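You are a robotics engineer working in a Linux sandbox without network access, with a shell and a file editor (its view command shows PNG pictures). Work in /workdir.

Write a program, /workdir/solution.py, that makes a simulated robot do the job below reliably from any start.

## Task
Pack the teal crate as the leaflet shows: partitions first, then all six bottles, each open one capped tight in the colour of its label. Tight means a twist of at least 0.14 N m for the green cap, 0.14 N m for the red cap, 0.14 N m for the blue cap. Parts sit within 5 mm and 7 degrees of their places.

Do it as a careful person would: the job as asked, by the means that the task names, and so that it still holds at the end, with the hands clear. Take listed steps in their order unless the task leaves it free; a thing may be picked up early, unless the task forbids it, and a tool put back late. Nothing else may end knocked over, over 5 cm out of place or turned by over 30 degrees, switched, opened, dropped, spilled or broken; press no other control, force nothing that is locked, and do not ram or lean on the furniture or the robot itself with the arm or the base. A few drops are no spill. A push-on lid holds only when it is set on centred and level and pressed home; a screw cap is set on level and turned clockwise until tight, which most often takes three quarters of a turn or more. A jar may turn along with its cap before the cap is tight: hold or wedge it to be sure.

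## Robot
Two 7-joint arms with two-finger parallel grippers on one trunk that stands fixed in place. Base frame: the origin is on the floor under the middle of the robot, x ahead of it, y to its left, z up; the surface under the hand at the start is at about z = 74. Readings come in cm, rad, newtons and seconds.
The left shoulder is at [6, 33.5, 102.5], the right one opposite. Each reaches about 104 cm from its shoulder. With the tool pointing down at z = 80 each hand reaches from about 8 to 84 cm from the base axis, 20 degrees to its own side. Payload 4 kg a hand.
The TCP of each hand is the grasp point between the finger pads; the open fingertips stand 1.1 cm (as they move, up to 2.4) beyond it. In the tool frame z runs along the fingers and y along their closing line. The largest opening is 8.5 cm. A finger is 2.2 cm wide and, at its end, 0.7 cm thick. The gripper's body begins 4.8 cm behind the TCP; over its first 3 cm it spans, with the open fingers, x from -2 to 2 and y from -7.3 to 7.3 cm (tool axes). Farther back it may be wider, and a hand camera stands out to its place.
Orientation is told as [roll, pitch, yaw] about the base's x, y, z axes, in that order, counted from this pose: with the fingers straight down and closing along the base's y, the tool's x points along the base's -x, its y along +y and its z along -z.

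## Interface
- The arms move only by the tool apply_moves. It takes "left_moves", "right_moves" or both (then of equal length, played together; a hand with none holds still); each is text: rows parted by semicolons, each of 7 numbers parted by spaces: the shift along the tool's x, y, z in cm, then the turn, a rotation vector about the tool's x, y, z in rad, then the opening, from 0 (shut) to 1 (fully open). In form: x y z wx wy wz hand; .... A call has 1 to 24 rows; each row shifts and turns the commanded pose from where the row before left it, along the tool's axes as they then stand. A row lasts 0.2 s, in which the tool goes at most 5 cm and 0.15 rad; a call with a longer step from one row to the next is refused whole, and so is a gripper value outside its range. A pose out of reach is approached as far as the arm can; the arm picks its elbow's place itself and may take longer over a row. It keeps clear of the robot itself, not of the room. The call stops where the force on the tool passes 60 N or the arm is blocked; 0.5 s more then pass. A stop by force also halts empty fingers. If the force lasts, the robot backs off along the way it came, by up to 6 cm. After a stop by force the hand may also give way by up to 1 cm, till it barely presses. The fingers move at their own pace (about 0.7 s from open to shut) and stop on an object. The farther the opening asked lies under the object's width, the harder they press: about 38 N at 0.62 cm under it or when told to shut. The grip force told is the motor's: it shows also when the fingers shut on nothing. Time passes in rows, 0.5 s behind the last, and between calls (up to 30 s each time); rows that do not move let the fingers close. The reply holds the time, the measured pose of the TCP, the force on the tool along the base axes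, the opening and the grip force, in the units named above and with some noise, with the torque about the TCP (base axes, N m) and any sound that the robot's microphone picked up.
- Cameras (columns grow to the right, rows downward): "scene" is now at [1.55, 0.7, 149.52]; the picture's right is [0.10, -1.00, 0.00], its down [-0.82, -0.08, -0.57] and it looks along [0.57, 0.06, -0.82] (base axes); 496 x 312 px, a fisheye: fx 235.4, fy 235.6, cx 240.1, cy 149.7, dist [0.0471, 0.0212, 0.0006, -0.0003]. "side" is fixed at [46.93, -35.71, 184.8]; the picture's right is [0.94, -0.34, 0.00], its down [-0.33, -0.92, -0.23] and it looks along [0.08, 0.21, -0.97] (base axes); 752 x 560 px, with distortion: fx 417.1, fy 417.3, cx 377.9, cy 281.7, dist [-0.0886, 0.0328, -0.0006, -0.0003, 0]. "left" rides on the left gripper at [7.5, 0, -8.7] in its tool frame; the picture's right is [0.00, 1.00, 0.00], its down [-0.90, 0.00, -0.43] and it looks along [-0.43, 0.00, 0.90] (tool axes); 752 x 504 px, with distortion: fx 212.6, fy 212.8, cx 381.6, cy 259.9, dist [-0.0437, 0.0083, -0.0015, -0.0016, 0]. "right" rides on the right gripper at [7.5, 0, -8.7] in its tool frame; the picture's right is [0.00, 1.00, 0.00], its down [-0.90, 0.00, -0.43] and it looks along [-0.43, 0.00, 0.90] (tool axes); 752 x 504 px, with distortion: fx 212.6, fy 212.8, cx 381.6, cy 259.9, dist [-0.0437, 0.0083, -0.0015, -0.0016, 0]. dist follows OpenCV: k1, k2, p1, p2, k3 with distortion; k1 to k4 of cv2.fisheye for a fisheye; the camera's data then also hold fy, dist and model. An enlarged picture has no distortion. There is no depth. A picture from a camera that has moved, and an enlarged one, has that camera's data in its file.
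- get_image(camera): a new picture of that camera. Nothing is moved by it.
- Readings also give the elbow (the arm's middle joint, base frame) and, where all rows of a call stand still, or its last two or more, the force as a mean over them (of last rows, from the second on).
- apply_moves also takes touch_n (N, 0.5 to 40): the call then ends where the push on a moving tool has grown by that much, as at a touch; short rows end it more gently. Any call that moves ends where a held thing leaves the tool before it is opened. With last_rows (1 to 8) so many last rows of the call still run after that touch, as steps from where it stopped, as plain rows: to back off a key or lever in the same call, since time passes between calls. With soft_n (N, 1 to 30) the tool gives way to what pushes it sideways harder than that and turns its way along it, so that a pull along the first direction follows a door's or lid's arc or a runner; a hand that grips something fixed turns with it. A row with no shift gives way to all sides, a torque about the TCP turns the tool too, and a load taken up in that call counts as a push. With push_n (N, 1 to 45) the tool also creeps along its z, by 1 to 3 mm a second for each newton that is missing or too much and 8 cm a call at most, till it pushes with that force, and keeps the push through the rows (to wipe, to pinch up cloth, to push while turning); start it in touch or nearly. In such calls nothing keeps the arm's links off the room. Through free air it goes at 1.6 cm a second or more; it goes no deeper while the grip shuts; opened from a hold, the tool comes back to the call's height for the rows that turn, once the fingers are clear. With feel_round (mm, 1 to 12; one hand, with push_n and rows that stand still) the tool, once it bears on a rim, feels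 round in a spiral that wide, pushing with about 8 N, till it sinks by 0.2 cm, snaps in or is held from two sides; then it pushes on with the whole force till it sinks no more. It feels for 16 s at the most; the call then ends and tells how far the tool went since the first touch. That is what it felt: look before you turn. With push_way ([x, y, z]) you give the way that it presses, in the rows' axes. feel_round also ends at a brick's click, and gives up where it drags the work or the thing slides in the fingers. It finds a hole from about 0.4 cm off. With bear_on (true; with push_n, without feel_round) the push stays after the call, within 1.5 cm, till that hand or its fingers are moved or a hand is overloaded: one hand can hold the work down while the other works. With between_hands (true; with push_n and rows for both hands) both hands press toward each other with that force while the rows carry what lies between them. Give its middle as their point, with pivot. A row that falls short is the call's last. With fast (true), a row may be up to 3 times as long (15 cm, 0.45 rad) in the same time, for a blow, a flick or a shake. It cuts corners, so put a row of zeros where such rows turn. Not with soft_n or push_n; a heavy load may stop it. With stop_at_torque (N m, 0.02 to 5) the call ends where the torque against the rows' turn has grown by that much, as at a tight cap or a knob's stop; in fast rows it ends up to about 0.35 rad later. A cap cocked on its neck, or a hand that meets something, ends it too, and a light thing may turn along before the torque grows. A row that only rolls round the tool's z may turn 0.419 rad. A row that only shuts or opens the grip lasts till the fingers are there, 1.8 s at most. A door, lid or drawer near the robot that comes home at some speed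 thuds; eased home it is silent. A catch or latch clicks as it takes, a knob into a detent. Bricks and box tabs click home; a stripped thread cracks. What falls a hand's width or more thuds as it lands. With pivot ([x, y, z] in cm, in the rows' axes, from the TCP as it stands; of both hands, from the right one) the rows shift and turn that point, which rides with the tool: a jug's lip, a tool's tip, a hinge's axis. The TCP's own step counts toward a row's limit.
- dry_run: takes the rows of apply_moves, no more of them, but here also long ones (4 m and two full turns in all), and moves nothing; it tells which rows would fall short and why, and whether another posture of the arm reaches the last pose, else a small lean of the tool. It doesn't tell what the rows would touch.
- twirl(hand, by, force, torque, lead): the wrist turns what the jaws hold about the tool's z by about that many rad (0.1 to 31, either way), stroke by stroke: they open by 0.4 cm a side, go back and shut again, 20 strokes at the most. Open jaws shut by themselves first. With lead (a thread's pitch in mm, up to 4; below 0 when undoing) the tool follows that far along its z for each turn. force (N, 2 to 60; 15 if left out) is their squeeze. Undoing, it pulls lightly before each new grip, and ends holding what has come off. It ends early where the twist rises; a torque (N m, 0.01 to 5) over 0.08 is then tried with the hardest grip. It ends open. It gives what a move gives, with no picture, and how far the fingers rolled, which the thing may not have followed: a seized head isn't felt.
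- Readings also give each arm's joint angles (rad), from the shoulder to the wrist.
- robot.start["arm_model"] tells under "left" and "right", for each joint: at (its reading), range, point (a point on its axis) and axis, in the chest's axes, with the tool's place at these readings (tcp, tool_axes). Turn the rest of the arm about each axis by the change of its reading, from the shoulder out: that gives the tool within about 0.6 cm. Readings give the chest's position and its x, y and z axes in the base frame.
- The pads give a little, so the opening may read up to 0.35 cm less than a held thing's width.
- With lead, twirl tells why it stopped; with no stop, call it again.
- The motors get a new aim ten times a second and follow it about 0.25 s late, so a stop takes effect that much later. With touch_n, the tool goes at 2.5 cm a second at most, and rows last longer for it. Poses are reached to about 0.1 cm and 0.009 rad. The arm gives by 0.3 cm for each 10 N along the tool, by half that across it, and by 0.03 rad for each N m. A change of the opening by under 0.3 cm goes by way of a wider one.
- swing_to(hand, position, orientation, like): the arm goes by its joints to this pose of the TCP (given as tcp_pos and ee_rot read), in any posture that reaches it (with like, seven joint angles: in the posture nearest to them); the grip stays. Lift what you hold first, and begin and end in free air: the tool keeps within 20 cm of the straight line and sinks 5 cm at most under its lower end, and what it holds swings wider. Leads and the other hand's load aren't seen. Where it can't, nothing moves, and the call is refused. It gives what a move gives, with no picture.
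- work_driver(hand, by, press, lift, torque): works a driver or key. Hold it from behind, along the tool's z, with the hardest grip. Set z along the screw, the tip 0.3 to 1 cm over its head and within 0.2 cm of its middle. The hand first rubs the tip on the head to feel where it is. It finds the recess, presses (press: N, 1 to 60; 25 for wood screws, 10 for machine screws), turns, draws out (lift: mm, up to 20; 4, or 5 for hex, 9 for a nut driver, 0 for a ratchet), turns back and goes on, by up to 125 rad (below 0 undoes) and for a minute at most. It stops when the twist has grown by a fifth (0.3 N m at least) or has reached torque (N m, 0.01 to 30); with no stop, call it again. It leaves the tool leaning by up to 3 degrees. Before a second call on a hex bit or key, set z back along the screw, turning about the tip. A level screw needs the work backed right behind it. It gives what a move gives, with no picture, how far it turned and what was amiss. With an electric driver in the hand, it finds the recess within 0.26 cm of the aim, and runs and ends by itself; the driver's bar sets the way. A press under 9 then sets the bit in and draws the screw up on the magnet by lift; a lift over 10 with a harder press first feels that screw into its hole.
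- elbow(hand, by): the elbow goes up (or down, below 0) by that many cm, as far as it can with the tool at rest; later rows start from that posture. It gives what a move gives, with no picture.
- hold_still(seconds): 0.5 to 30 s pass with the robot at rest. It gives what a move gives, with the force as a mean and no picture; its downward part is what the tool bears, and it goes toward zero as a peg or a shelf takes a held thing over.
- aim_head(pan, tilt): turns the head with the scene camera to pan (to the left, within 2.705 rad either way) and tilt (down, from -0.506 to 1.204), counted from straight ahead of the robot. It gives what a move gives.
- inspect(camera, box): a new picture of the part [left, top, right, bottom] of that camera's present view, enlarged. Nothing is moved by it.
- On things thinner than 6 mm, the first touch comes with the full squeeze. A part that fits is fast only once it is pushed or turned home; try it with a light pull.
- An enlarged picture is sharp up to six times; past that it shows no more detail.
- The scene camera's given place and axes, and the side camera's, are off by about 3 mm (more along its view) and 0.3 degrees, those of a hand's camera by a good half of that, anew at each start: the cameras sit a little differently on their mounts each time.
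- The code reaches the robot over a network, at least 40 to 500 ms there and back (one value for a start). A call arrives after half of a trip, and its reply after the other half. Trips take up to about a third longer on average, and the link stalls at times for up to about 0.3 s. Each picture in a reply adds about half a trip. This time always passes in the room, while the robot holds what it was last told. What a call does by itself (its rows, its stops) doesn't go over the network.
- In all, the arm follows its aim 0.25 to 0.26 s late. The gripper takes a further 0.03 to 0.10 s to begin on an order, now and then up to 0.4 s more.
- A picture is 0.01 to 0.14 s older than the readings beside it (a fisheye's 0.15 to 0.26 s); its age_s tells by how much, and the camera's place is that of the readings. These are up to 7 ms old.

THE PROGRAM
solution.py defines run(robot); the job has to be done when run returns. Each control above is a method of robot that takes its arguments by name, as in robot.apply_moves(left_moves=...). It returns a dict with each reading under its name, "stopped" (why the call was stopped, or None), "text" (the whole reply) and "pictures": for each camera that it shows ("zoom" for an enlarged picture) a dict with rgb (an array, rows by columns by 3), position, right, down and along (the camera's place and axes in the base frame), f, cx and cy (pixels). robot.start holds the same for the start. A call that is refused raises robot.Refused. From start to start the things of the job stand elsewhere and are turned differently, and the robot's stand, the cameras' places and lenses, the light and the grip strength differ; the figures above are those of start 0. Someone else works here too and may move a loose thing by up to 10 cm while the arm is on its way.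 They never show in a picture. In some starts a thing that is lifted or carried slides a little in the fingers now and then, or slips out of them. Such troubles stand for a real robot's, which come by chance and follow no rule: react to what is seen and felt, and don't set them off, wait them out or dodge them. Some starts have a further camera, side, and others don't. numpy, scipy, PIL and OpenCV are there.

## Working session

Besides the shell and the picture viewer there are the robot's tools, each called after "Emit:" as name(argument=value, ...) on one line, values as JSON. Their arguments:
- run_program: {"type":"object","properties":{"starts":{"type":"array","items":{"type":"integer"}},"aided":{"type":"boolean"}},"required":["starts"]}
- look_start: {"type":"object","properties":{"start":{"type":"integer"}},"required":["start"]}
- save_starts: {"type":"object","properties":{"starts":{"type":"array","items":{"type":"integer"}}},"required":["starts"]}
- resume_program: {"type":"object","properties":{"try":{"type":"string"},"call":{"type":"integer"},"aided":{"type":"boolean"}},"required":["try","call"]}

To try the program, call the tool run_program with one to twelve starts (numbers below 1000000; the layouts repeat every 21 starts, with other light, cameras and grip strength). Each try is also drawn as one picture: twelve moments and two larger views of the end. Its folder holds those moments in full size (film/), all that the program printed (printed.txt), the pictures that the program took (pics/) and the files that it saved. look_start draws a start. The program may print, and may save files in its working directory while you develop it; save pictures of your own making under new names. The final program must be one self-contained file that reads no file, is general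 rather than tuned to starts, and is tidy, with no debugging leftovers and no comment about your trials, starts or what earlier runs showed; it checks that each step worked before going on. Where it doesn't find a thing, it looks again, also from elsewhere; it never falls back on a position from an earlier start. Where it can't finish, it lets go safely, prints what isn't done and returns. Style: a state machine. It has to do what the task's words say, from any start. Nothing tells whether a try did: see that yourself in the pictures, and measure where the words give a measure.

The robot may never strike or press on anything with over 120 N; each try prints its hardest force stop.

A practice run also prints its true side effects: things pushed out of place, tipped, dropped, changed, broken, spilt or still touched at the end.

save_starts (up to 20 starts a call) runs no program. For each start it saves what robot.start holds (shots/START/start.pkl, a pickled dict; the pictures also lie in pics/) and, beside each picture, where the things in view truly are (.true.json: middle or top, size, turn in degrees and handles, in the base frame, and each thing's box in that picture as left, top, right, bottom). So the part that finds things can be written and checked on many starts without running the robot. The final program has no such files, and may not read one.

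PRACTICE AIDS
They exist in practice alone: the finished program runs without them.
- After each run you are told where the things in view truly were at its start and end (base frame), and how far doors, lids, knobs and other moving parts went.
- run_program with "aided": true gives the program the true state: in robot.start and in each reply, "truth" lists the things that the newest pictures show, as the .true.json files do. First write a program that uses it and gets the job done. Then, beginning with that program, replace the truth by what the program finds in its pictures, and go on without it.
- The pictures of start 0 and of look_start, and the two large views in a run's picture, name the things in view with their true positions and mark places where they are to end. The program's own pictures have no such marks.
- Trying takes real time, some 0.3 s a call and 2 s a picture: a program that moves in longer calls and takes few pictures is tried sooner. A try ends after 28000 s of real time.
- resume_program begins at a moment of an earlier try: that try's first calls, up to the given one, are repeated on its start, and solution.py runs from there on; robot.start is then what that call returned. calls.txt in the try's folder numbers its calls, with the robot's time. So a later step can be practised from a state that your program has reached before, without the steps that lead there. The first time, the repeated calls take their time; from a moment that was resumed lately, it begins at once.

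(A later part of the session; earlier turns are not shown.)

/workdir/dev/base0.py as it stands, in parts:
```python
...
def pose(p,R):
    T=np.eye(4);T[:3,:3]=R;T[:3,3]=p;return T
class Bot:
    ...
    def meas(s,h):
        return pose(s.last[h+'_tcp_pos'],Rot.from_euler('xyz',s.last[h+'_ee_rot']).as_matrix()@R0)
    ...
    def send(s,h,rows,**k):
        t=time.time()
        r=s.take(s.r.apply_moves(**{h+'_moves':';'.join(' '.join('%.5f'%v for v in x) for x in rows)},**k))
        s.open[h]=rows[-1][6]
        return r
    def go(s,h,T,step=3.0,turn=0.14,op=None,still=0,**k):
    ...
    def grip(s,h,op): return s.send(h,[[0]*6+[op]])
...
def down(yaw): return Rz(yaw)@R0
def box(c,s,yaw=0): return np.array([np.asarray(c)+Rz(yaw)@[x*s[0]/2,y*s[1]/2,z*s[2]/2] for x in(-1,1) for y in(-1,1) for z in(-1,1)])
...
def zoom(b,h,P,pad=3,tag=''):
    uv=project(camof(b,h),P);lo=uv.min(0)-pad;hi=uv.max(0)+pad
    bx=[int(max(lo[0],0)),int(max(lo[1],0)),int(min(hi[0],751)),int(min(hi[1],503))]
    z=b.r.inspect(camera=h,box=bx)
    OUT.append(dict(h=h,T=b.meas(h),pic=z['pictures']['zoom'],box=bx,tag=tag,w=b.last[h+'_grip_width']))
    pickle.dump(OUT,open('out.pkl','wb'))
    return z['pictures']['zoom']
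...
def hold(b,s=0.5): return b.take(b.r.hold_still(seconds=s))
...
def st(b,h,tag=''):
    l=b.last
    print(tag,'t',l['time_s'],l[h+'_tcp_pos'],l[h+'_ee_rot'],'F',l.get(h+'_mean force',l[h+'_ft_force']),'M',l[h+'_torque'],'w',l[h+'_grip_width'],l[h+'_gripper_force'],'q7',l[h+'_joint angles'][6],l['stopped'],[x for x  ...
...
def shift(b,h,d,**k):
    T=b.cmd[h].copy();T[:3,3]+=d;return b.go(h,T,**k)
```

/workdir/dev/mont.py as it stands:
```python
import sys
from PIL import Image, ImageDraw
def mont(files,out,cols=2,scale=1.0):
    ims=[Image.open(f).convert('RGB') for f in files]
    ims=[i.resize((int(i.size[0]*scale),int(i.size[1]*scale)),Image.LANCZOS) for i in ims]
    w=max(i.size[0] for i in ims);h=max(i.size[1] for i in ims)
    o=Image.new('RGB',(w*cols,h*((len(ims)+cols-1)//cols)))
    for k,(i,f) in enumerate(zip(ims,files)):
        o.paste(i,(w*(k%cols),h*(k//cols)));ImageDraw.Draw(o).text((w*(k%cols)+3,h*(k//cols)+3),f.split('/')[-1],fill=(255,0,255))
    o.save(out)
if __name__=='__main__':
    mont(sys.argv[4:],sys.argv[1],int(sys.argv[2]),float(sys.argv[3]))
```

```bash
cd /workdir; R=$(ls -d runs/*|tail -1); cat $R/printed.txt; python3 dev/mont.py pics/m.png 3 0.66 $R/pics/*zoom.png
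```

```text
 t 6.8 [64.34, -27.57, 100.0] [-0.001, 0.002, -1.569] F [0.7, -0.6, 0.2] M [-0.02, 0.0, 0.01] w 8.51 0.0 q7 1.548 None []
 t 8.5 [64.24, -27.59, 89.13] [-0.001, 0.002, -1.569] F [0.3, 0.3, 0.2] M [-0.04, -0.01, 0.01] w 4.28 0.0 q7 1.555 None []
above ring t 9.7 [64.23, -27.59, 89.09] [-0.001, 0.002, -1.569] F [0.24, -0.08, 0.28] M [0.02, 0.04, -0.01] w 2.49 35.1 q7 1.555 None []
over ring t 12.6 [64.25, -27.6, 88.23] [-0.001, 0.002, -1.569] F [-0.18, 0.06, 0.05] M [-0.02, 0.03, -0.01] w 2.49 35.0 q7 1.557 None []
above ring t 16.9 [64.26, -27.62, 89.1] [-0.003, 0.002, -1.569] F [0.14, -0.11, 0.31] M [-0.05, -0.01, 0.02] w 2.49 34.8 q7 1.555 None []
lifted t 20.7 [64.27, -27.63, 105.16] [-0.001, 0.002, -1.569] F [0.06, 0.05, -1.58] M [0.02, 0.03, 0.0] w 2.49 34.7 q7 1.538 None []
moved t 25.6 [55.32, 3.03, 105.07] [-0.003, 0.002, -1.569] F [0.18, -0.09, -1.78] M [0.02, 0.02, 0.01] w 2.49 34.7 q7 0.986 None []
STOP stopped in row 10 (right hand): the force on the tool changed by as much as was asked; the commanded pose now lies on the row's line, as far along as the tool got
down t 30.4 [55.32, 3.09, 89.61] [-0.001, 0.002, -1.569] F [0.5, 0.5, -0.2] M [-0.05, -0.02, -0.03] w 2.49 34.6 q7 1.012 stopped in row 10 (right hand): the force on the tool changed by as much as was asked; the commanded pose now lies on the row's line, as far along as the tool got ["stopped in row 10 (right hand): the force on the tool changed by as much as was asked; the commanded pose now lies on the row's line, as far along as the tool got"]
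 t 32.7 [55.21, 3.07, 99.63] [0.0, 0.003, -1.569] F [1.1, -0.7, 0.8] M [0.02, -0.03, 0.0] w 4.3 0.0 q7 0.991 None []
 t 37.7 [53.99, -15.58, 76.65] [0.0, -0.002, -1.567] F [0.2, -1.0, 0.7] M [-0.02, 0.0, 0.03] w 4.65 0.1 q7 1.321 None []
cap t 38.8 [53.98, -15.58, 76.68] [0.0, -0.002, -1.567] F [-0.08, -0.32, -0.11] M [0.0, -0.01, 0.0] w 3.11 34.8 q7 1.321 None []
 t 42.0 [53.97, -15.6, 96.7] [0.0, -0.002, -1.567] F [-0.05, -0.25, 0.16] M [0.0, -0.01, 0.0] w 3.11 35.2 q7 1.297 None []
 t 48.1 [55.36, 3.18, 91.57] [-0.003, 0.002, 0.293] F [-0.11, -0.09, 0.03] M [0.01, 0.02, 0.0] w 3.11 34.3 q7 2.677 None []
STOP stopped in row 10 (right hand): the force on the tool changed by as much as was asked; the commanded pose now lies on the row's line, as far along as the tool got
touch t 51.8 [55.34, 3.17, 90.38] [-0.003, 0.002, 0.293] F [-0.27, 0.06, 0.08] M [-0.01, -0.02, 0.02] w 3.11 34.7 q7 2.674 None []
turn t 53.2 [55.36, 3.25, 90.34] [0.0, -0.007, -0.105] F [0.6, 0.0, 4.6] M [-0.02, 0.05, 0.01] w 3.11 35.2 q7 2.311 None []
turn t 54.6 [55.44, 3.21, 90.31] [0.0, -0.002, -0.504] F [0.1, 0.2, 3.3] M [-0.05, -0.09, 0.04] w 3.11 34.3 q7 1.953 None []
turn t 56.0 [55.44, 3.22, 90.3] [0.003, -0.004, -0.9] F [-0.2, 0.2, 3.8] M [-0.06, 0.01, 0.03] w 3.11 34.7 q7 1.592 None []
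turn t 57.3 [55.45, 3.21, 90.28] [0.005, -0.004, -1.299] F [0.4, -0.2, 4.0] M [-0.02, 0.05, 0.03] w 3.11 35.0 q7 1.232 None []
turn t 58.7 [55.49, 3.17, 90.27] [0.003, 0.0, -1.702] F [0.9, -0.4, 5.2] M [-0.1, 0.12, 0.01] w 3.11 34.6 q7 0.869 None []
turn t 60.1 [55.42, 3.19, 90.29] [0.007, -0.003, -2.099] F [-0.7, -1.7, 4.5] M [-0.18, 0.06, 0.0] w 3.11 34.8 q7 0.506 None []
turn t 61.4 [55.41, 3.19, 90.27] [0.01, -0.002, -2.499] F [0.0, -1.9, 5.3] M [-0.1, 0.07, 0.03] w 3.11 34.4 q7 0.143 None []
turn t 62.8 [55.37, 3.15, 90.25] [0.007, 0.002, -2.901] F [-1.0, -1.2, 5.3] M [-0.07, 0.12, 0.01] w 3.11 34.5 q7 -0.218 None []
turn t 64.2 [55.35, 3.19, 90.21] [-0.002, 0.0, 2.985] F [-1.1, -0.2, 4.7] M [0.01, 0.06, -0.01] w 3.11 35.1 q7 -0.576 None []
turn t 65.5 [55.36, 3.21, 90.19] [-0.002, 0.004, 2.581] F [0.4, -0.6, 5.2] M [-0.01, 0.07, 0.04] w 3.11 35.0 q7 -0.944 None []
turn t 66.9 [55.38, 3.15, 90.17] [-0.002, -0.002, 2.18] F [-0.6, -0.7, 4.9] M [-0.01, 0.07, 0.02] w 3.11 35.0 q7 -1.307 None []
turn t 68.2 [55.38, 3.19, 90.16] [-0.002, -0.002, 1.782] F [-1.9, -0.3, 5.6] M [-0.03, 0.11, -0.01] w 3.11 35.0 q7 -1.674 None []
[{'name': 'vinegar bottle', 'centre': [55.3, 3.3, 81.5], 'size': [4.6, 4.6, 14.0], 'yaw': 131.0, 'tilt': 0, 'foot_top_z': [74.5, 88.5]}]
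```

View /workdir/pics/m.png

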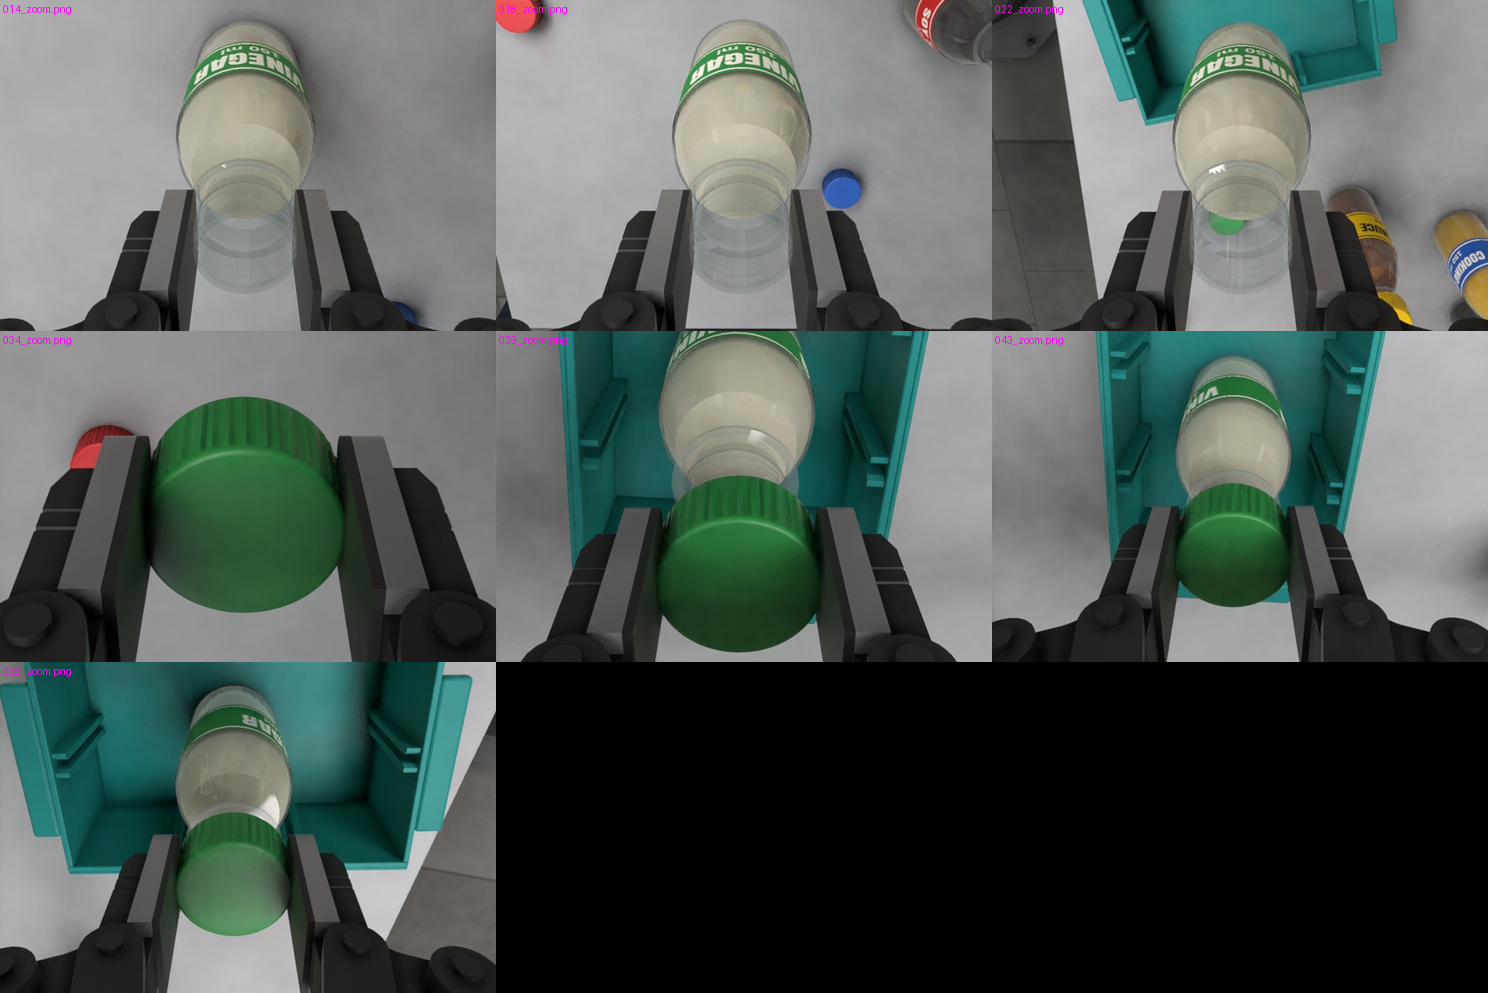

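```bash
cd /workdir/dev; tail -4 ../runs/007_start7/calls.txt; cat base0.py > ../solution.py; cat >> ../solution.py <<'EOF'
def run(robot):
    b=Bot(robot);h='right';b.open[h]=0
    def yaw(): 
        r=robot.get_image(camera=h);print('   ',[(t['name'],t['centre'],t['yaw'],t['tilt']) for t in r['truth'] if t['name'][:5] in('vineg','green')])
    b.grip(h,0.47)
    b.send(h,[[0,0,0,0,0,-0.4,0.47]]*11);st(b,h,'back')
    b.grip(h,0);st(b,h,'shut');yaw()
    for k in range(6):
        r=b.send(h,[[0,0,0,0,0,0.2,0]]*4,push_n=15,stop_at_torque=0.15);st(b,h,'turn');yaw()
        if r['stopped']: break
    b.grip(h,0.47)
    b.send(h,[[0,0,0,0,0,-0.4,0.47]]*2*(k+1));st(b,h,'back')
    b.grip(h,0);st(b,h,'shut');yaw()
    for k in range(6):
        r=b.send(h,[[0,0,0,0,0,0.2,0]]*4,push_n=15,stop_at_torque=0.15);st(b,h,'turn');yaw()
        if r['stopped']: break
    hold(b,1);st(b,h);print(b.last['text'])
EOF
```

```text
46 66.9 s apply_moves
47 68.2 s apply_moves
48 68.3 s inspect
49 68.4 s get_image
```

Emit:
resume_program(try="runs/007_start7", call=47, aided=true)

```text
start 7: the program ran to its end; ended at 108 s after 33 calls; force stops 0; side effects: refill vinegar cap is still touched; picture: runs/008_start7/film.png
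truly, at the start (base frame, cm): refill crate middle [55.3, 3.1, 77.4], turned -167.0 degrees; long partition middle [80.6, 29.7, 77.6], turned -87.0 degrees; short partition middle [72.9, 31.3, 77.6], turned -87.0 degrees; short partition middle [76.9, 27.5, 77.6], turned -87.0 degrees; ketchup bottle middle [60.0, 24.9, 81.2], turned -141.0 degrees; fish sauce bottle middle [64.9, -15.2, 81.2], turned -52.0 degrees; chilli sauce bottle middle [50.6, 34.8, 81.2], turned 65.0 degrees; vinegar bottle middle [64.3, -27.6, 81.0], turned 176.0 degrees; soy sauce bottle middle [78.2, -27.7, 81.0], turned 134.0 degrees; cooking oil bottle middle [75.0, -17.7, 81.0], turned 78.0 degrees; green cap middle [54.0, -15.7, 74.8], turned 15.0 degrees; red cap middle [47.7, -28.3, 74.8], turned 92.0 degrees; blue cap middle [72.9, -43.7, 74.8], turned 169.0 degrees; partition holder middle [76.8, 29.5, 75.0], turned -87.0 degrees
truly, at the end (base frame, cm): refill crate middle [55.3, 3.1, 77.4], turned -167.0 degrees; long partition middle [80.6, 29.7, 77.6], turned -87.0 degrees; short partition middle [72.9, 31.3, 77.6], turned -87.0 degrees; short partition middle [76.9, 27.5, 77.6], turned -87.0 degrees; ketchup bottle middle [60.0, 24.9, 81.2], turned -141.0 degrees; fish sauce bottle middle [64.9, -15.2, 81.2], turned -52.0 degrees; chilli sauce bottle middle [50.6, 34.8, 81.2], turned 65.0 degrees; vinegar bottle middle [55.6, 3.3, 81.5], turned -127.0 degrees; soy sauce bottle middle [78.2, -27.7, 81.0], turned 134.0 degrees; cooking oil bottle middle [75.0, -17.7, 81.0], turned 78.0 degrees; green cap middle [55.6, 3.3, 88.0], turned 16.0 degrees; red cap middle [47.7, -28.3, 74.8], turned 92.0 degrees; blue cap middle [72.9, -43.7, 74.8], turned 169.0 degrees; partition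 holder middle [76.8, 29.5, 75.0], turned -87.0 degrees; leaflet middle [95.6, -6.0, 87.3], turned -95.0 degrees
0.005, -0.098] F [0.51, 0.29, 0.45] M [-0.01, -0.03, 0.03] w 3.15 34.8 q7 1.908 None []
    [('vinegar bottle', [55.4, 3.2, 81.5], 139.0, 0), ('green cap', [55.4, 3.2, 88.1], -69.0, 0)]
turn t 97.0 [55.45, 3.26, 88.4] [0.004, -0.009, -0.899] F [0.2, -0.1, 14.5] M [-0.17, 0.2, 0.04] w 3.15 34.9 q7 1.166 None []
    [('vinegar bottle', [55.5, 3.2, 81.5], 102.0, 0), ('green cap', [55.5, 3.2, 88.0], -114.0, 0)]
turn t 98.9 [55.4, 3.24, 88.4] [0.007, -0.002, -1.703] F [-0.2, -1.7, 15.3] M [-0.17, 0.26, 0.06] w 3.15 34.1 q7 0.431 None []
    [('vinegar bottle', [55.4, 3.1, 81.5], 56.0, 0), ('green cap', [55.4, 3.2, 88.0], -161.0, 0)]
turn t 100.8 [55.45, 3.29, 88.39] [0.001, 0.005, -2.494] F [-0.5, -0.6, 15.4] M [-0.13, 0.07, 0.13] w 3.15 34.4 q7 -0.274 None []
    [('vinegar bottle', [55.4, 3.2, 81.5], 11.0, 0), ('green cap', [55.4, 3.3, 88.0], 154.0, 0)]
turn t 102.6 [55.49, 3.29, 88.39] [-0.004, 0.007, 2.985] F [-0.5, -0.4, 13.6] M [-0.15, 0.09, 0.07] w 3.15 35.1 q7 -0.988 None []
    [('vinegar bottle', [55.4, 3.3, 81.5], -35.0, 0), ('green cap', [55.4, 3.3, 88.0], 108.0, 0)]
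turn t 104.5 [55.57, 3.23, 88.38] [-0.007, 0.004, 2.183] F [0.4, -0.7, 13.2] M [-0.22, 0.09, 0.05] w 3.15 34.5 q7 -1.693 None []
    [('vinegar bottle', [55.5, 3.3, 81.5], -81.0, 0), ('green cap', [55.5, 3.3, 88.0], 62.0, 0)]
turn t 106.6 [55.56, 3.25, 88.38] [-0.007, -0.004, 1.384] F [-1.4, -2.0, 15.4] M [-0.2, 0.24, 0.12] w 3.15 34.6 q7 -2.393 None []
    [('vinegar bottle', [55.6, 3.3, 81.5], -127.0, 0), ('green cap', [55.6, 3.3, 88.0], 17.0, 0)]
 t 108.2 [55.57, 3.25, 88.38] [-0.007, -0.003, 1.381] F [-0.85, -2.02, 16.34] M [-0.15, 0.25, 0.02] w 3.15 34.6 q7 -2.396 None []
time_s: 108.2
left_tcp_pos: [39.96, 44.99, 108.03]
left_ee_rot: [-0.002, 0.0, 0.0]
left_ft_force: [0.0, 0.1, 0.2]
left_mean force: [-0.09, -0.19, -0.24]
left_torque: [-0.01, 0.03, 0.0]
left_grip_width: 8.52
left_gripper_force: 0.1
left_joint angles: [-1.216, 0.857, -1.936, 1.592, 0.817, 1.829, 2.524]
left_elbow: [15.67, 62.71, 130.58]
right_tcp_pos: [55.57, 3.25, 88.38]
right_ee_rot: [-0.007, -0.003, 1.381]
right_ft_force: [-0.7, -2.9, 16.1]
right_mean force: [-0.85, -2.02, 16.34]
right_torque: [-0.15, 0.25, 0.02]
right_grip_width: 3.15
right_gripper_force: 34.6
right_joint angles: [0.628, 0.853, -0.005, 1.07, 0.007, 1.211, -2.396]
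right_elbow: [31.84, -15.01, 130.29]
chest position: [-0.04, -0.02, 102.49]
chest axes: [[1.0, 0.0, 0.0003], [0.0, 1.0, 0.0001], [-0.0003, -0.0001, 1.0]]
head pan, tilt: [0.031, 0.937]
```

```bash
cd /workdir; R=$(ls -d runs/*|tail -1); cat $R/printed.txt | cut -c1-330
```

```text
back t 74.1 [55.29, 3.23, 89.84] [0.002, -0.002, -0.096] F [-0.4, 0.9, -0.4] M [0.0, -0.02, 0.0] w 3.97 0.0 q7 1.915 None []
shut t 75.1 [55.32, 3.21, 89.78] [0.0, -0.002, -0.098] F [-0.05, -0.07, 0.14] M [0.02, 0.03, -0.01] w 3.12 35.4 q7 1.913 None []
    [('vinegar bottle', [55.4, 3.2, 81.5], 142.0, 0), ('green cap', [55.4, 3.2, 88.3], -153.0, 0)]
turn t 77.0 [55.37, 3.26, 89.75] [0.004, -0.001, -0.902] F [-1.7, -0.6, 14.5] M [-0.17, 0.25, 0.0] w 3.12 34.3 q7 1.168 None []
    [('vinegar bottle', [55.4, 3.2, 81.5], 140.0, 0), ('green cap', [55.4, 3.2, 88.2], 161.0, 0)]
turn t 78.8 [55.41, 3.26, 89.71] [0.002, 0.002, -1.705] F [-0.5, -1.5, 13.0] M [-0.16, 0.08, 0.01] w 3.12 34.8 q7 0.435 None []
    [('vinegar bottle', [55.4, 3.2, 81.5], 140.0, 0), ('green cap', [55.4, 3.2, 88.2], 115.0, 0)]
turn t 80.7 [55.44, 3.29, 89.66] [0.006, 0.007, -2.501] F [-0.7, -0.2, 12.4] M [-0.01, 0.21, -0.01] w 3.12 35.2 q7 -0.286 None []
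    [('vinegar bottle', [55.4, 3.2, 81.5], 140.0, 0), ('green cap', [55.4, 3.3, 88.1], 69.0, 0)]
turn t 82.6 [55.48, 3.26, 89.59] [0.0, 0.005, 2.982] F [-0.3, -2.5, 14.8] M [-0.25, 0.03, 0.0] w 3.12 34.9 q7 -0.995 None []
    [('vinegar bottle', [55.4, 3.3, 81.5], 140.0, 0), ('green cap', [55.4, 3.3, 88.1], 23.0, 0)]
turn t 84.4 [55.49, 3.26, 89.55] [0.001, 0.006, 2.18] F [-1.5, -2.0, 14.9] M [-0.21, 0.16, 0.02] w 3.12 35.1 q7 -1.703 None []
    [('vinegar bottle', [55.5, 3.3, 81.5], 139.0, 0), ('green cap', [55.5, 3.3, 88.1], -23.0, 0)]
turn t 86.3 [55.46, 3.25, 89.54] [-0.004, 0.0, 1.382] F [-2.3, -1.6, 14.6] M [-0.16, 0.26, 0.0] w 3.12 34.7 q7 -2.405 None []
    [('vinegar bottle', [55.5, 3.3, 81.5], 139.0, 0), ('green cap', [55.5, 3.3, 88.0], -69.0, 0)]
back t 93.0 [55.25, 3.22, 88.43] [0.002, -0.003, -0.096] F [-0.3, 0.8, -0.1] M [0.0, -0.02, 0.01] w 4.06 0.0 q7 1.906 None []
shut t 94.0 [55.35, 3.17, 88.42] [0.0, -0.005, -0.098] F [0.51, 0.29, 0.45] M [-0.01, -0.03, 0.03] w 3.15 34.8 q7 1.908 None []
    [('vinegar bottle', [55.4, 3.2, 81.5], 139.0, 0), ('green cap', [55.4, 3.2, 88.1], -69.0, 0)]
turn t 97.0 [55.45, 3.26, 88.4] [0.004, -0.009, -0.899] F [0.2, -0.1, 14.5] M [-0.17, 0.2, 0.04] w 3.15 34.9 q7 1.166 None []
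    [('vinegar bottle', [55.5, 3.2, 81.5], 102.0, 0), ('green cap', [55.5, 3.2, 88.0], -114.0, 0)]
turn t 98.9 [55.4, 3.24, 88.4] [0.007, -0.002, -1.703] F [-0.2, -1.7, 15.3] M [-0.17, 0.26, 0.06] w 3.15 34.1 q7 0.431 None []
    [('vinegar bottle', [55.4, 3.1, 81.5], 56.0, 0), ('green cap', [55.4, 3.2, 88.0], -161.0, 0)]
turn t 100.8 [55.45, 3.29, 88.39] [0.001, 0.005, -2.494] F [-0.5, -0.6, 15.4] M [-0.13, 0.07, 0.13] w 3.15 34.4 q7 -0.274 None []
    [('vinegar bottle', [55.4, 3.2, 81.5], 11.0, 0), ('green cap', [55.4, 3.3, 88.0], 154.0, 0)]
turn t 102.6 [55.49, 3.29, 88.39] [-0.004, 0.007, 2.985] F [-0.5, -0.4, 13.6] M [-0.15, 0.09, 0.07] w 3.15 35.1 q7 -0.988 None []
    [('vinegar bottle', [55.4, 3.3, 81.5], -35.0, 0), ('green cap', [55.4, 3.3, 88.0], 108.0, 0)]
turn t 104.5 [55.57, 3.23, 88.38] [-0.007, 0.004, 2.183] F [0.4, -0.7, 13.2] M [-0.22, 0.09, 0.05] w 3.15 34.5 q7 -1.693 None []
    [('vinegar bottle', [55.5, 3.3, 81.5], -81.0, 0), ('green cap', [55.5, 3.3, 88.0], 62.0, 0)]
turn t 106.6 [55.56, 3.25, 88.38] [-0.007, -0.004, 1.384] F [-1.4, -2.0, 15.4] M [-0.2, 0.24, 0.12] w 3.15 34.6 q7 -2.393 None []
    [('vinegar bottle', [55.6, 3.3, 81.5], -127.0, 0), ('green cap', [55.6, 3.3, 88.0], 17.0, 0)]
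 t 108.2 [55.57, 3.25, 88.38] [-0.007, -0.003, 1.381] F [-0.85, -2.02, 16.34] M [-0.15, 0.25, 0.02] w 3.15 34.6 q7 -2.396 None []
time_s: 108.2
left_tcp_pos: [39.96, 44.99, 108.03]
left_ee_rot: [-0.002, 0.0, 0.0]
left_ft_force: [0.0, 0.1, 0.2]
left_mean force: [-0.09, -0.19, -0.24]
left_torque: [-0.01, 0.03, 0.0]
left_grip_width: 8.52
left_gripper_force: 0.1
left_joint angles: [-1.216, 0.857, -1.936, 1.592, 0.817, 1.829, 2.524]
left_elbow: [15.67, 62.71, 130.58]
right_tcp_pos: [55.57, 3.25, 88.38]
right_ee_rot: [-0.007, -0.003, 1.381]
right_ft_force: [-0.7, -2.9, 16.1]
right_mean force: [-0.85, -2.02, 16.34]
right_torque: [-0.15, 0.25, 0.02]
right_grip_width: 3.15
right_gripper_force: 34.6
right_joint angles: [0.628, 0.853, -0.005, 1.07, 0.007, 1.211, -2.396]
right_elbow: [31.84, -15.01, 130.29]
chest position: [-0.04, -0.02, 102.49]
chest axes: [[1.0, 0.0, 0.0003], [0.0, 1.0, 0.0001], [-0.0003, -0.0001, 1.0]]
head pan, tilt: [0.031, 0.937]
```

```bash
cd /workdir/dev; tail -3 ../runs/008_start7/calls.txt; cat base0.py > ../solution.py; cat >> ../solution.py <<'EOF'
def run(robot):
    b=Bot(robot);h='right';b.open[h]=0
    def yaw(): 
        r=robot.get_image(camera=h);t={t['name'][:5]:t for t in r['truth']};print('    bottle',t['vineg']['yaw'],'rel',(t['green']['yaw']-t['vineg']['yaw'])%360,t['green']['centre'],t['vineg']['tilt'])
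    def st(b,h,tag=''):
        l=b.last;print(tag,l[h+'_tcp_pos'],l[h+'_ee_rot'][2],'F',l.get(h+'_mean force',l[h+'_ft_force']),'M',l[h+'_torque'],l[h+'_grip_width'],(l['stopped'] or '')[:70])
    b.send(h,[[0,0,-0.5,0,0,0,0]]*2+[[0]*7]*2);st(b,h,'unload')
    b.grip(h,0.47);st(b,h,'open')
    b.send(h,[[0,0,-1.3/12,0,0,-0.4,0.47]]*12);st(b,h,'back')
    b.grip(h,0);st(b,h,'shut');yaw()
    for F,M in((25,0.1),(25,0.15),(35,0.15),(35,0.2),(44,0.2),(44,0.25),(44,0.3)):
        b.send(h,[[0]*7]*8,push_n=F);st(b,h,'push %g'%F)
        r=b.send(h,[[0,0,0,0,0,0.05,0]]*10,push_n=F,stop_at_torque=M);st(b,h,'turn %g %g'%(F,M));yaw()
    hold(b,1);st(b,h)
EOF
```

```text
78 106.6 s apply_moves
79 106.6 s get_image
80 108.2 s hold_still
```

Emit:
resume_program(try="runs/008_start7", call=80, aided=true)

```text
start 7: the program ran to its end; ended at 150 s after 27 calls; force stops 0; side effects: refill vinegar is still touched; refill vinegar cap is still touched; picture: runs/009_start7/film.png
truly, at the start (base frame, cm): refill crate middle [55.3, 3.1, 77.4], turned -167.0 degrees; long partition middle [80.6, 29.7, 77.6], turned -87.0 degrees; short partition middle [72.9, 31.3, 77.6], turned -87.0 degrees; short partition middle [76.9, 27.5, 77.6], turned -87.0 degrees; ketchup bottle middle [60.0, 24.9, 81.2], turned -141.0 degrees; fish sauce bottle middle [64.9, -15.2, 81.2], turned -52.0 degrees; chilli sauce bottle middle [50.6, 34.8, 81.2], turned 65.0 degrees; vinegar bottle middle [64.3, -27.6, 81.0], turned 176.0 degrees; soy sauce bottle middle [78.2, -27.7, 81.0], turned 134.0 degrees; cooking oil bottle middle [75.0, -17.7, 81.0], turned 78.0 degrees; green cap middle [54.0, -15.7, 74.8], turned 15.0 degrees; red cap middle [47.7, -28.3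, 74.8], turned 92.0 degrees; blue cap middle [72.9, -43.7, 74.8], turned 169.0 degrees; partition holder middle [76.8, 29.5, 75.0], turned -87.0 degrees
truly, at the end (base frame, cm): refill crate middle [55.4, 3.2, 77.4], turned -167.0 degrees; long partition middle [80.6, 29.7, 77.6], turned -87.0 degrees; short partition middle [72.9, 31.3, 77.6], turned -87.0 degrees; short partition middle [76.9, 27.5, 77.6], turned -87.0 degrees; ketchup bottle middle [60.0, 24.9, 81.2], turned -141.0 degrees; fish sauce bottle middle [64.9, -15.2, 81.2], turned -52.0 degrees; chilli sauce bottle middle [50.6, 34.8, 81.2], turned 65.0 degrees; vinegar bottle middle [57.8, 5.2, 81.5], turned 165.0 degrees; soy sauce bottle middle [78.2, -27.7, 81.0], turned 134.0 degrees; cooking oil bottle middle [75.0, -17.7, 81.0], turned 78.0 degrees; green cap middle [57.7, 5.2, 88.0], turned -58.0 degrees; red cap middle [47.7, -28.3, 74.8], turned 92.0 degrees; blue cap middle [72.9, -43.7, 74.8], turned 169.0 degrees; partition holder middle [76.8, 29.5, 75.0], turned -87.0 degrees; leaflet middle [95.6, -6.0, 87.3], turned -95.0 degrees
unload [55.4, 3.2, 88.43] 1.384 F [0.88, 0.02, 3.04] M [0.03, -0.05, 0.02] 3.11 
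open [55.31, 3.19, 88.23] 1.384 F [0.12, -0.1, 0.64] M [0.02, 0.01, -0.01] 3.99 
back [55.35, 3.22, 89.61] -0.098 F [0.1, 1.1, -0.1] M [-0.01, 0.02, 0.0] 3.99 
shut [55.36, 3.22, 89.58] -0.099 F [-0.11, -0.12, 0.11] M [-0.01, 0.0, -0.02] 3.13 
    bottle -127.0 rel 143.0 [55.5, 3.2, 88.1] 1
push 25 [55.41, 3.37, 89.51] -0.099 F [-1.66, -0.74, 19.67] M [-0.17, 0.11, -0.02] 3.13 
turn 25 0.1 [55.45, 3.38, 89.52] -0.124 F [0.5, 0.4, -0.5] M [0.04, 0.04, -0.02] 3.13 stopped in row 2 (right hand): the torque grew by the amount asked; th
    bottle -127.0 rel 142.0 [55.6, 3.4, 88.0] 0
push 25 [55.53, 3.49, 89.51] -0.126 F [-3.33, -2.6, 20.52] M [-0.29, 0.14, -0.03] 3.13 
turn 25 0.15 [55.56, 3.63, 89.53] -0.269 F [0.0, -1.3, 0.8] M [-0.06, 0.06, -0.03] 3.13 stopped in row 4 (right hand): the torque grew by the amount asked; th
    bottle -134.0 rel 141.0 [55.8, 3.6, 88.0] 0
push 35 [55.77, 3.8, 89.47] -0.274 F [-3.94, -3.62, 26.6] M [-0.38, 0.08, -0.04] 3.13 
turn 35 0.15 [55.79, 3.97, 89.35] -0.45 F [0.5, 0.2, 0.8] M [-0.1, 0.08, -0.01] 3.13 stopped in row 4 (right hand): the torque grew by the amount asked; th
    bottle -142.0 rel 141.0 [56.0, 3.9, 88.0] 0
push 35 [56.0, 4.26, 89.32] -0.45 F [-4.28, -3.75, 26.23] M [-0.4, 0.16, -0.04] 3.18 
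turn 35 0.2 [56.18, 4.43, 89.16] -0.804 F [0.4, -0.5, 1.0] M [-0.1, 0.08, 0.01] 3.13 stopped in row 8 (right hand): the torque grew by the amount asked; th
    bottle -157.0 rel 137.0 [56.4, 4.4, 88.0] 0
push 44 [56.54, 4.78, 87.64] -0.806 F [-3.03, -2.79, 24.95] M [-0.41, 0.37, 0.04] 3.15 
turn 44 0.2 [56.7, 4.8, 87.66] -0.841 F [0.6, -0.8, 2.2] M [-0.08, 0.14, -0.02] 3.15 stopped in row 3 (right hand): the torque grew by the amount asked; th
    bottle -159.0 rel 137.0 [56.8, 4.7, 88.0] 0
push 44 [56.95, 5.06, 87.62] -0.843 F [-5.71, -4.43, 31.37] M [-0.63, 0.76, -0.02] 3.15 
turn 44 0.25 [57.14, 5.12, 87.64] -0.957 F [-1.4, -1.5, 2.8] M [-0.16, 0.19, -0.01] 3.15 stopped in row 3 (right hand): the torque grew by the amount asked; th
    bottle -165.0 rel 136.0 [57.2, 5.0, 88.0] 0
push 44 [57.31, 5.32, 87.62] -0.956 F [-6.97, -5.61, 31.7] M [-0.78, 0.88, -0.03] 3.15 
turn 44 0.3 [57.69, 5.33, 87.56] -1.451 F [-3.3, -6.0, 43.4] M [-0.57, 0.95, 0.25] 3.22 
    bottle 166.0 rel 136.0 [57.7, 5.2, 88.0] 1
 [57.7, 5.36, 87.56] -1.454 F [-2.98, -4.69, 43.29] M [-0.43, 0.94, 0.05] 3.22
```

```bash
cd /workdir; R=$(ls -d runs/*|tail -1); cat $R/printed.txt | cut -c1-330
```

```text
unload [55.4, 3.2, 88.43] 1.384 F [0.88, 0.02, 3.04] M [0.03, -0.05, 0.02] 3.11 
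open [55.31, 3.19, 88.23] 1.384 F [0.12, -0.1, 0.64] M [0.02, 0.01, -0.01] 3.99 
back [55.35, 3.22, 89.61] -0.098 F [0.1, 1.1, -0.1] M [-0.01, 0.02, 0.0] 3.99 
shut [55.36, 3.22, 89.58] -0.099 F [-0.11, -0.12, 0.11] M [-0.01, 0.0, -0.02] 3.13 
    bottle -127.0 rel 143.0 [55.5, 3.2, 88.1] 1
push 25 [55.41, 3.37, 89.51] -0.099 F [-1.66, -0.74, 19.67] M [-0.17, 0.11, -0.02] 3.13 
turn 25 0.1 [55.45, 3.38, 89.52] -0.124 F [0.5, 0.4, -0.5] M [0.04, 0.04, -0.02] 3.13 stopped in row 2 (right hand): the torque grew by the amount asked; th
    bottle -127.0 rel 142.0 [55.6, 3.4, 88.0] 0
push 25 [55.53, 3.49, 89.51] -0.126 F [-3.33, -2.6, 20.52] M [-0.29, 0.14, -0.03] 3.13 
turn 25 0.15 [55.56, 3.63, 89.53] -0.269 F [0.0, -1.3, 0.8] M [-0.06, 0.06, -0.03] 3.13 stopped in row 4 (right hand): the torque grew by the amount asked; th
    bottle -134.0 rel 141.0 [55.8, 3.6, 88.0] 0
push 35 [55.77, 3.8, 89.47] -0.274 F [-3.94, -3.62, 26.6] M [-0.38, 0.08, -0.04] 3.13 
turn 35 0.15 [55.79, 3.97, 89.35] -0.45 F [0.5, 0.2, 0.8] M [-0.1, 0.08, -0.01] 3.13 stopped in row 4 (right hand): the torque grew by the amount asked; th
    bottle -142.0 rel 141.0 [56.0, 3.9, 88.0] 0
push 35 [56.0, 4.26, 89.32] -0.45 F [-4.28, -3.75, 26.23] M [-0.4, 0.16, -0.04] 3.18 
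turn 35 0.2 [56.18, 4.43, 89.16] -0.804 F [0.4, -0.5, 1.0] M [-0.1, 0.08, 0.01] 3.13 stopped in row 8 (right hand): the torque grew by the amount asked; th
    bottle -157.0 rel 137.0 [56.4, 4.4, 88.0] 0
push 44 [56.54, 4.78, 87.64] -0.806 F [-3.03, -2.79, 24.95] M [-0.41, 0.37, 0.04] 3.15 
turn 44 0.2 [56.7, 4.8, 87.66] -0.841 F [0.6, -0.8, 2.2] M [-0.08, 0.14, -0.02] 3.15 stopped in row 3 (right hand): the torque grew by the amount asked; th
    bottle -159.0 rel 137.0 [56.8, 4.7, 88.0] 0
push 44 [56.95, 5.06, 87.62] -0.843 F [-5.71, -4.43, 31.37] M [-0.63, 0.76, -0.02] 3.15 
turn 44 0.25 [57.14, 5.12, 87.64] -0.957 F [-1.4, -1.5, 2.8] M [-0.16, 0.19, -0.01] 3.15 stopped in row 3 (right hand): the torque grew by the amount asked; th
    bottle -165.0 rel 136.0 [57.2, 5.0, 88.0] 0
push 44 [57.31, 5.32, 87.62] -0.956 F [-6.97, -5.61, 31.7] M [-0.78, 0.88, -0.03] 3.15 
turn 44 0.3 [57.69, 5.33, 87.56] -1.451 F [-3.3, -6.0, 43.4] M [-0.57, 0.95, 0.25] 3.22 
    bottle 166.0 rel 136.0 [57.7, 5.2, 88.0] 1
 [57.7, 5.36, 87.56] -1.454 F [-2.98, -4.69, 43.29] M [-0.43, 0.94, 0.05] 3.22 
```

```bash
cd /workdir/dev; cat base0.py > ../solution.py; cat >> ../solution.py <<'EOF'
def run(robot):
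    b=Bot(robot);h='right';b.open[h]=0
    def yaw(): 
        r=robot.get_image(camera=h);t={t['name'][:5]:t for t in r['truth']};print('    bottle',t['vineg']['yaw'],'rel',(t['green']['yaw']-t['vineg']['yaw'])%360,t['green']['centre'],t['vineg']['tilt'])
        return np.array(t['green']['centre'])
    def st(b,h,tag=''):
        l=b.last;print(tag,l[h+'_tcp_pos'],l[h+'_ee_rot'],'F',l.get(h+'_mean force',l[h+'_ft_force']),'M',l[h+'_torque'],l[h+'_grip_width'],(l['stopped'] or '')[:70])
    b.send(h,[[0,0,-0.5,0,0,0,0]]*2+[[0]*7]*2)
    b.grip(h,0.47)
    b.send(h,[[0,0,-4.0/12,0,0,-0.4,0.47]]*12);st(b,h,'back')
    b.grip(h,0.22);st(b,h,'narrow');c=yaw()
    b.cmd[h]=b.meas(h)
    b.go(h,pose([c[0],c[1],91.8],down(-0.1)));st(b,h)
    shift(b,h,[0,0,-1.5],step=0.15,touch_n=3);st(b,h,'touch')
    zoom(b,h,box([c[0],c[1],87],[4,4,6]),tag='cap')
    for k in range(3):
        b.send(h,[[0]*6+[0.22]]*10,push_n=42);st(b,h,'push')
    zoom(b,h,box([c[0],c[1],87],[4,4,6]),tag='cap');yaw()
    for k in range(10):
        r=b.send(h,[[0,0,0,0,0,0.025,0.22]]*2,push_n=42);st(b,h,'turn');yaw()
    for k in range(3):
        r=b.send(h,[[0,0,0,0,0,0.05,0.22]]*8,push_n=42);st(b,h,'turn');yaw()
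    hold(b,1);st(b,h)
    zoom(b,h,box([c[0],c[1],87],[4,4,6]),tag='cap')
EOF
```

```text
(no output)
```

Emit:
resume_program(try="runs/008_start7", call=80, aided=true)

```text
start 7: the program crashed; ended at 111 s after 3 calls; force stops 0; side effects: none; picture: runs/010_start7/film.png
truly, at the start (base frame, cm): refill crate middle [55.3, 3.1, 77.4], turned -167.0 degrees; long partition middle [80.6, 29.7, 77.6], turned -87.0 degrees; short partition middle [72.9, 31.3, 77.6], turned -87.0 degrees; short partition middle [76.9, 27.5, 77.6], turned -87.0 degrees; ketchup bottle middle [60.0, 24.9, 81.2], turned -141.0 degrees; fish sauce bottle middle [64.9, -15.2, 81.2], turned -52.0 degrees; chilli sauce bottle middle [50.6, 34.8, 81.2], turned 65.0 degrees; vinegar bottle middle [64.3, -27.6, 81.0], turned 176.0 degrees; soy sauce bottle middle [78.2, -27.7, 81.0], turned 134.0 degrees; cooking oil bottle middle [75.0, -17.7, 81.0], turned 78.0 degrees; green cap middle [54.0, -15.7, 74.8], turned 15.0 degrees; red cap middle [47.7, -28.3, 74.8], turned 92.0 degrees; blue cap middle [72.9, -43.7, 74.8], turned 169.0 degrees; partition holder middle [76.8, 29.5, 75.0], turned -87.0 degrees
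truly, at the end (base frame, cm): refill crate middle [55.3, 3.1, 77.4], turned -167.0 degrees; long partition middle [80.6, 29.7, 77.6], turned -87.0 degrees; short partition middle [72.9, 31.3, 77.6], turned -87.0 degrees; short partition middle [76.9, 27.5, 77.6], turned -87.0 degrees; ketchup bottle middle [60.0, 24.9, 81.2], turned -141.0 degrees; fish sauce bottle middle [64.9, -15.2, 81.2], turned -52.0 degrees; chilli sauce bottle middle [50.6, 34.8, 81.2], turned 65.0 degrees; vinegar bottle middle [55.6, 3.4, 81.5], turned -127.0 degrees; soy sauce bottle middle [78.2, -27.7, 81.0], turned 134.0 degrees; cooking oil bottle middle [75.0, -17.7, 81.0], turned 78.0 degrees; green cap middle [55.6, 3.4, 88.0], turned 16.0 degrees; red cap middle [47.7, -28.3, 74.8], turned 92.0 degrees; blue cap middle [72.9, -43.7, 74.8], turned 169.0 degrees; partition holder middle [76.8, 29.5, 75.0], turned -87.0 degrees; leaflet middle [95.6, -6.0, 87.3], turned -95.0 degrees
Traceback (most recent call last):
  File "solution.py", line 87, in run
    b.send(h,[[0,0,-4.0/12,0,0,-0.4,0.47]]*12);st(b,h,'back')
    ~~~~~~^^^^^^^^^^^^^^^^^^^^^^^^^^^^^^^^^^^^
  File "solution.py", line 28, in send
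    r=s.take(s.r.apply_moves(**{h+'_moves':';'.join(' '.join('%.5f'%v for v in x) for x in rows)},**k))
             ~~~~~~~~~~~~~~~^^^^^^^^^^^^^^^^^^^^^^^^^^^^^^^^^^^^^^^^^^^^^^^^^^^^^^^^^^^^^^^^^^^^^^^^^^
Refused: row 1 steps farther than a row can; nothing moved
```

```bash
cd /workdir; R=$(ls -d runs/*|tail -1); cat $R/printed.txt | cut -c1-330; python3 dev/mont.py pics/m.png 3 0.6 $R/pics/*zoom.png
```

```text
Traceback (most recent call last):
  File "solution.py", line 87, in run
    b.send(h,[[0,0,-4.0/12,0,0,-0.4,0.47]]*12);st(b,h,'back')
    ~~~~~~^^^^^^^^^^^^^^^^^^^^^^^^^^^^^^^^^^^^
  File "solution.py", line 28, in send
    r=s.take(s.r.apply_moves(**{h+'_moves':';'.join(' '.join('%.5f'%v for v in x) for x in rows)},**k))
             ~~~~~~~~~~~~~~~^^^^^^^^^^^^^^^^^^^^^^^^^^^^^^^^^^^^^^^^^^^^^^^^^^^^^^^^^^^^^^^^^^^^^^^^^^
Refused: row 1 steps farther than a row can; nothing moved
Traceback (most recent call last):
  File "/workdir/dev/mont.py", line 12, in <module>
    mont(sys.argv[4:],sys.argv[1],int(sys.argv[2]),float(sys.argv[3]))
    ~~~~^^^^^^^^^^^^^^^^^^^^^^^^^^^^^^^^^^^^^^^^^^^^^^^^^^^^^^^^^^^^^^
  File "/workdir/dev/mont.py", line 4, in mont
    ims=[Image.open(f).convert('RGB') for f in files]
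         ~~~~~~~~~~^^^
    fp = builtins.open(filename, "rb")
FileNotFoundError: [Errno 2] No such file or directory: 'runs/010_start7/pics/*zoom.png'
```

```bash
cd /workdir; sed -i 's|b.send(h,\[\[0,0,-4.0/12,0,0,-0.4,0.47\]\]\*12)|b.send(h,[[0,0,-4,0,0,0,0.47]]+[[0,0,0,0,0,-0.4,0.47]]*12)|' solution.py; grep -c "0,0,-4,0" solution.py
```

```text
1
```

Emit:
resume_program(try="runs/008_start7", call=80, aided=true)

```text
start 7: the program crashed; ended at 120 s after 7 calls; force stops 0; side effects: refill vinegar cap is still touched; picture: runs/011_start7/film.png
truly, at the start (base frame, cm): refill crate middle [55.3, 3.1, 77.4], turned -167.0 degrees; long partition middle [80.6, 29.7, 77.6], turned -87.0 degrees; short partition middle [72.9, 31.3, 77.6], turned -87.0 degrees; short partition middle [76.9, 27.5, 77.6], turned -87.0 degrees; ketchup bottle middle [60.0, 24.9, 81.2], turned -141.0 degrees; fish sauce bottle middle [64.9, -15.2, 81.2], turned -52.0 degrees; chilli sauce bottle middle [50.6, 34.8, 81.2], turned 65.0 degrees; vinegar bottle middle [64.3, -27.6, 81.0], turned 176.0 degrees; soy sauce bottle middle [78.2, -27.7, 81.0], turned 134.0 degrees; cooking oil bottle middle [75.0, -17.7, 81.0], turned 78.0 degrees; green cap middle [54.0, -15.7, 74.8], turned 15.0 degrees; red cap middle [47.7, -28.3, 74.8], turned 92.0 degrees; blue cap middle [72.9, -43.7, 74.8], turned 169.0 degrees; partition holder middle [76.8, 29.5, 75.0], turned -87.0 degrees
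truly, at the end (base frame, cm): refill crate middle [55.3, 3.1, 77.4], turned -167.0 degrees; long partition middle [80.6, 29.7, 77.6], turned -87.0 degrees; short partition middle [72.9, 31.3, 77.6], turned -87.0 degrees; short partition middle [76.9, 27.5, 77.6], turned -87.0 degrees; ketchup bottle middle [60.0, 24.9, 81.2], turned -141.0 degrees; fish sauce bottle middle [64.9, -15.2, 81.2], turned -52.0 degrees; chilli sauce bottle middle [50.6, 34.8, 81.2], turned 65.0 degrees; vinegar bottle middle [55.6, 3.4, 81.5], turned -127.0 degrees; soy sauce bottle middle [78.2, -27.7, 81.0], turned 134.0 degrees; cooking oil bottle middle [75.0, -17.7, 81.0], turned 78.0 degrees; green cap middle [55.6, 3.4, 88.0], turned 16.0 degrees; red cap middle [47.7, -28.3, 74.8], turned 92.0 degrees; blue cap middle [72.9, -43.7, 74.8], turned 169.0 degrees; partition holder middle [76.8, 29.5, 75.0], turned -87.0 degrees; leaflet middle [95.6, -6.0, 87.3], turned -95.0 degrees
back [55.28, 3.16, 92.26] [0.002, -0.003, -0.1] F [0.2, 1.0, -0.1] M [0.0, 0.03, 0.0] 3.99 
narrow [55.27, 3.17, 92.25] [0.002, -0.003, -0.101] F [0.0, -0.13, 0.15] M [-0.02, -0.04, 0.0] 1.9 
    bottle -127.0 rel 143.0 [55.6, 3.4, 88.0] 0
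 [55.58, 3.43, 91.72] [-0.005, 0.002, -0.101] F [-0.1, 0.1, 0.2] M [-0.01, -0.01, -0.01] 1.9 
STOP stopped in row 6 (right hand): the force on the tool changed by as much as was asked; the commanded pose now lies on the row's line, as far along as the tool got
touch [55.66, 3.48, 91.24] [-0.003, 0.0, -0.101] F [1.0, 0.1, 0.3] M [0.0, 0.02, 0.0] 1.9 stopped in row 6 (right hand): the force on the tool changed by as muc
Traceback (most recent call last):
  File "solution.py", line 92, in run
    zoom(b,h,box([c[0],c[1],87],[4,4,6]),tag='cap')
    ~~~~^^^^^^^^^^^^^^^^^^^^^^^^^^^^^^^^^^^^^^^^^^^
  File "solution.py", line 60, in zoom
    uv=project(camof(b,h),P);lo=uv.min(0)-pad;hi=uv.max(0)+pad
               ~~~~~^^^^^
  File "solution.py", line 57, in camof
    T=b.meas(h);R=T[:3,:3]@CAMR;c=dict(b.r.start['pictures'][h]);c.update(position=T[:3,3]+T[:3,:3]@[7.5,0,-8.7],right=R[:,0],down=R[:,1],along=R[:,2]);return c
                                       ~~~~~~~~~~~~~~~~~~~~~^^^
KeyError: 'right'
```

```bash
cd /workdir; R=$(ls -d runs/*|tail -1); cat $R/printed.txt | cut -c1-330; python3 dev/mont.py pics/m.png 3 0.6 $R/pics/*zoom.png
```

```text
back [55.28, 3.16, 92.26] [0.002, -0.003, -0.1] F [0.2, 1.0, -0.1] M [0.0, 0.03, 0.0] 3.99 
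narrow [55.27, 3.17, 92.25] [0.002, -0.003, -0.101] F [0.0, -0.13, 0.15] M [-0.02, -0.04, 0.0] 1.9 
    bottle -127.0 rel 143.0 [55.6, 3.4, 88.0] 0
 [55.58, 3.43, 91.72] [-0.005, 0.002, -0.101] F [-0.1, 0.1, 0.2] M [-0.01, -0.01, -0.01] 1.9 
STOP stopped in row 6 (right hand): the force on the tool changed by as much as was asked; the commanded pose now lies on the row's line, as far along as the tool got
touch [55.66, 3.48, 91.24] [-0.003, 0.0, -0.101] F [1.0, 0.1, 0.3] M [0.0, 0.02, 0.0] 1.9 stopped in row 6 (right hand): the force on the tool changed by as muc
Traceback (most recent call last):
  File "solution.py", line 92, in run
    zoom(b,h,box([c[0],c[1],87],[4,4,6]),tag='cap')
    ~~~~^^^^^^^^^^^^^^^^^^^^^^^^^^^^^^^^^^^^^^^^^^^
  File "solution.py", line 60, in zoom
    uv=project(camof(b,h),P);lo=uv.min(0)-pad;hi=uv.max(0)+pad
               ~~~~~^^^^^
  File "solution.py", line 57, in camof
    T=b.meas(h);R=T[:3,:3]@CAMR;c=dict(b.r.start['pictures'][h]);c.update(position=T[:3,3]+T[:3,:3]@[7.5,0,-8.7],right=R[:,0],down=R[:,1],along=R[:,2]);return c
                                       ~~~~~~~~~~~~~~~~~~~~~^^^
KeyError: 'right'
Traceback (most recent call last):
  File "/workdir/dev/mont.py", line 12, in <module>
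    mont(sys.argv[4:],sys.argv[1],int(sys.argv[2]),float(sys.argv[3]))
    ~~~~^^^^^^^^^^^^^^^^^^^^^^^^^^^^^^^^^^^^^^^^^^^^^^^^^^^^^^^^^^^^^^
  File "/workdir/dev/mont.py", line 4, in mont
    ims=[Image.open(f).convert('RGB') for f in files]
         ~~~~~~~~~~^^^
    fp = builtins.open(filename, "rb")
FileNotFoundError: [Errno 2] No such file or directory: 'runs/011_start7/pics/*zoom.png'
```

```bash
cd /workdir; for f in solution.py dev/base0.py; do sed -i "s|c=dict(b.r.start\['pictures'\]\[h\])|c=dict(f=212.6,fy=212.8,cx=381.6,cy=259.9,dist=[-0.0437,0.0083,-0.0015,-0.0016,0],model='radial')|" $f; done
```

```text
(no output)
```

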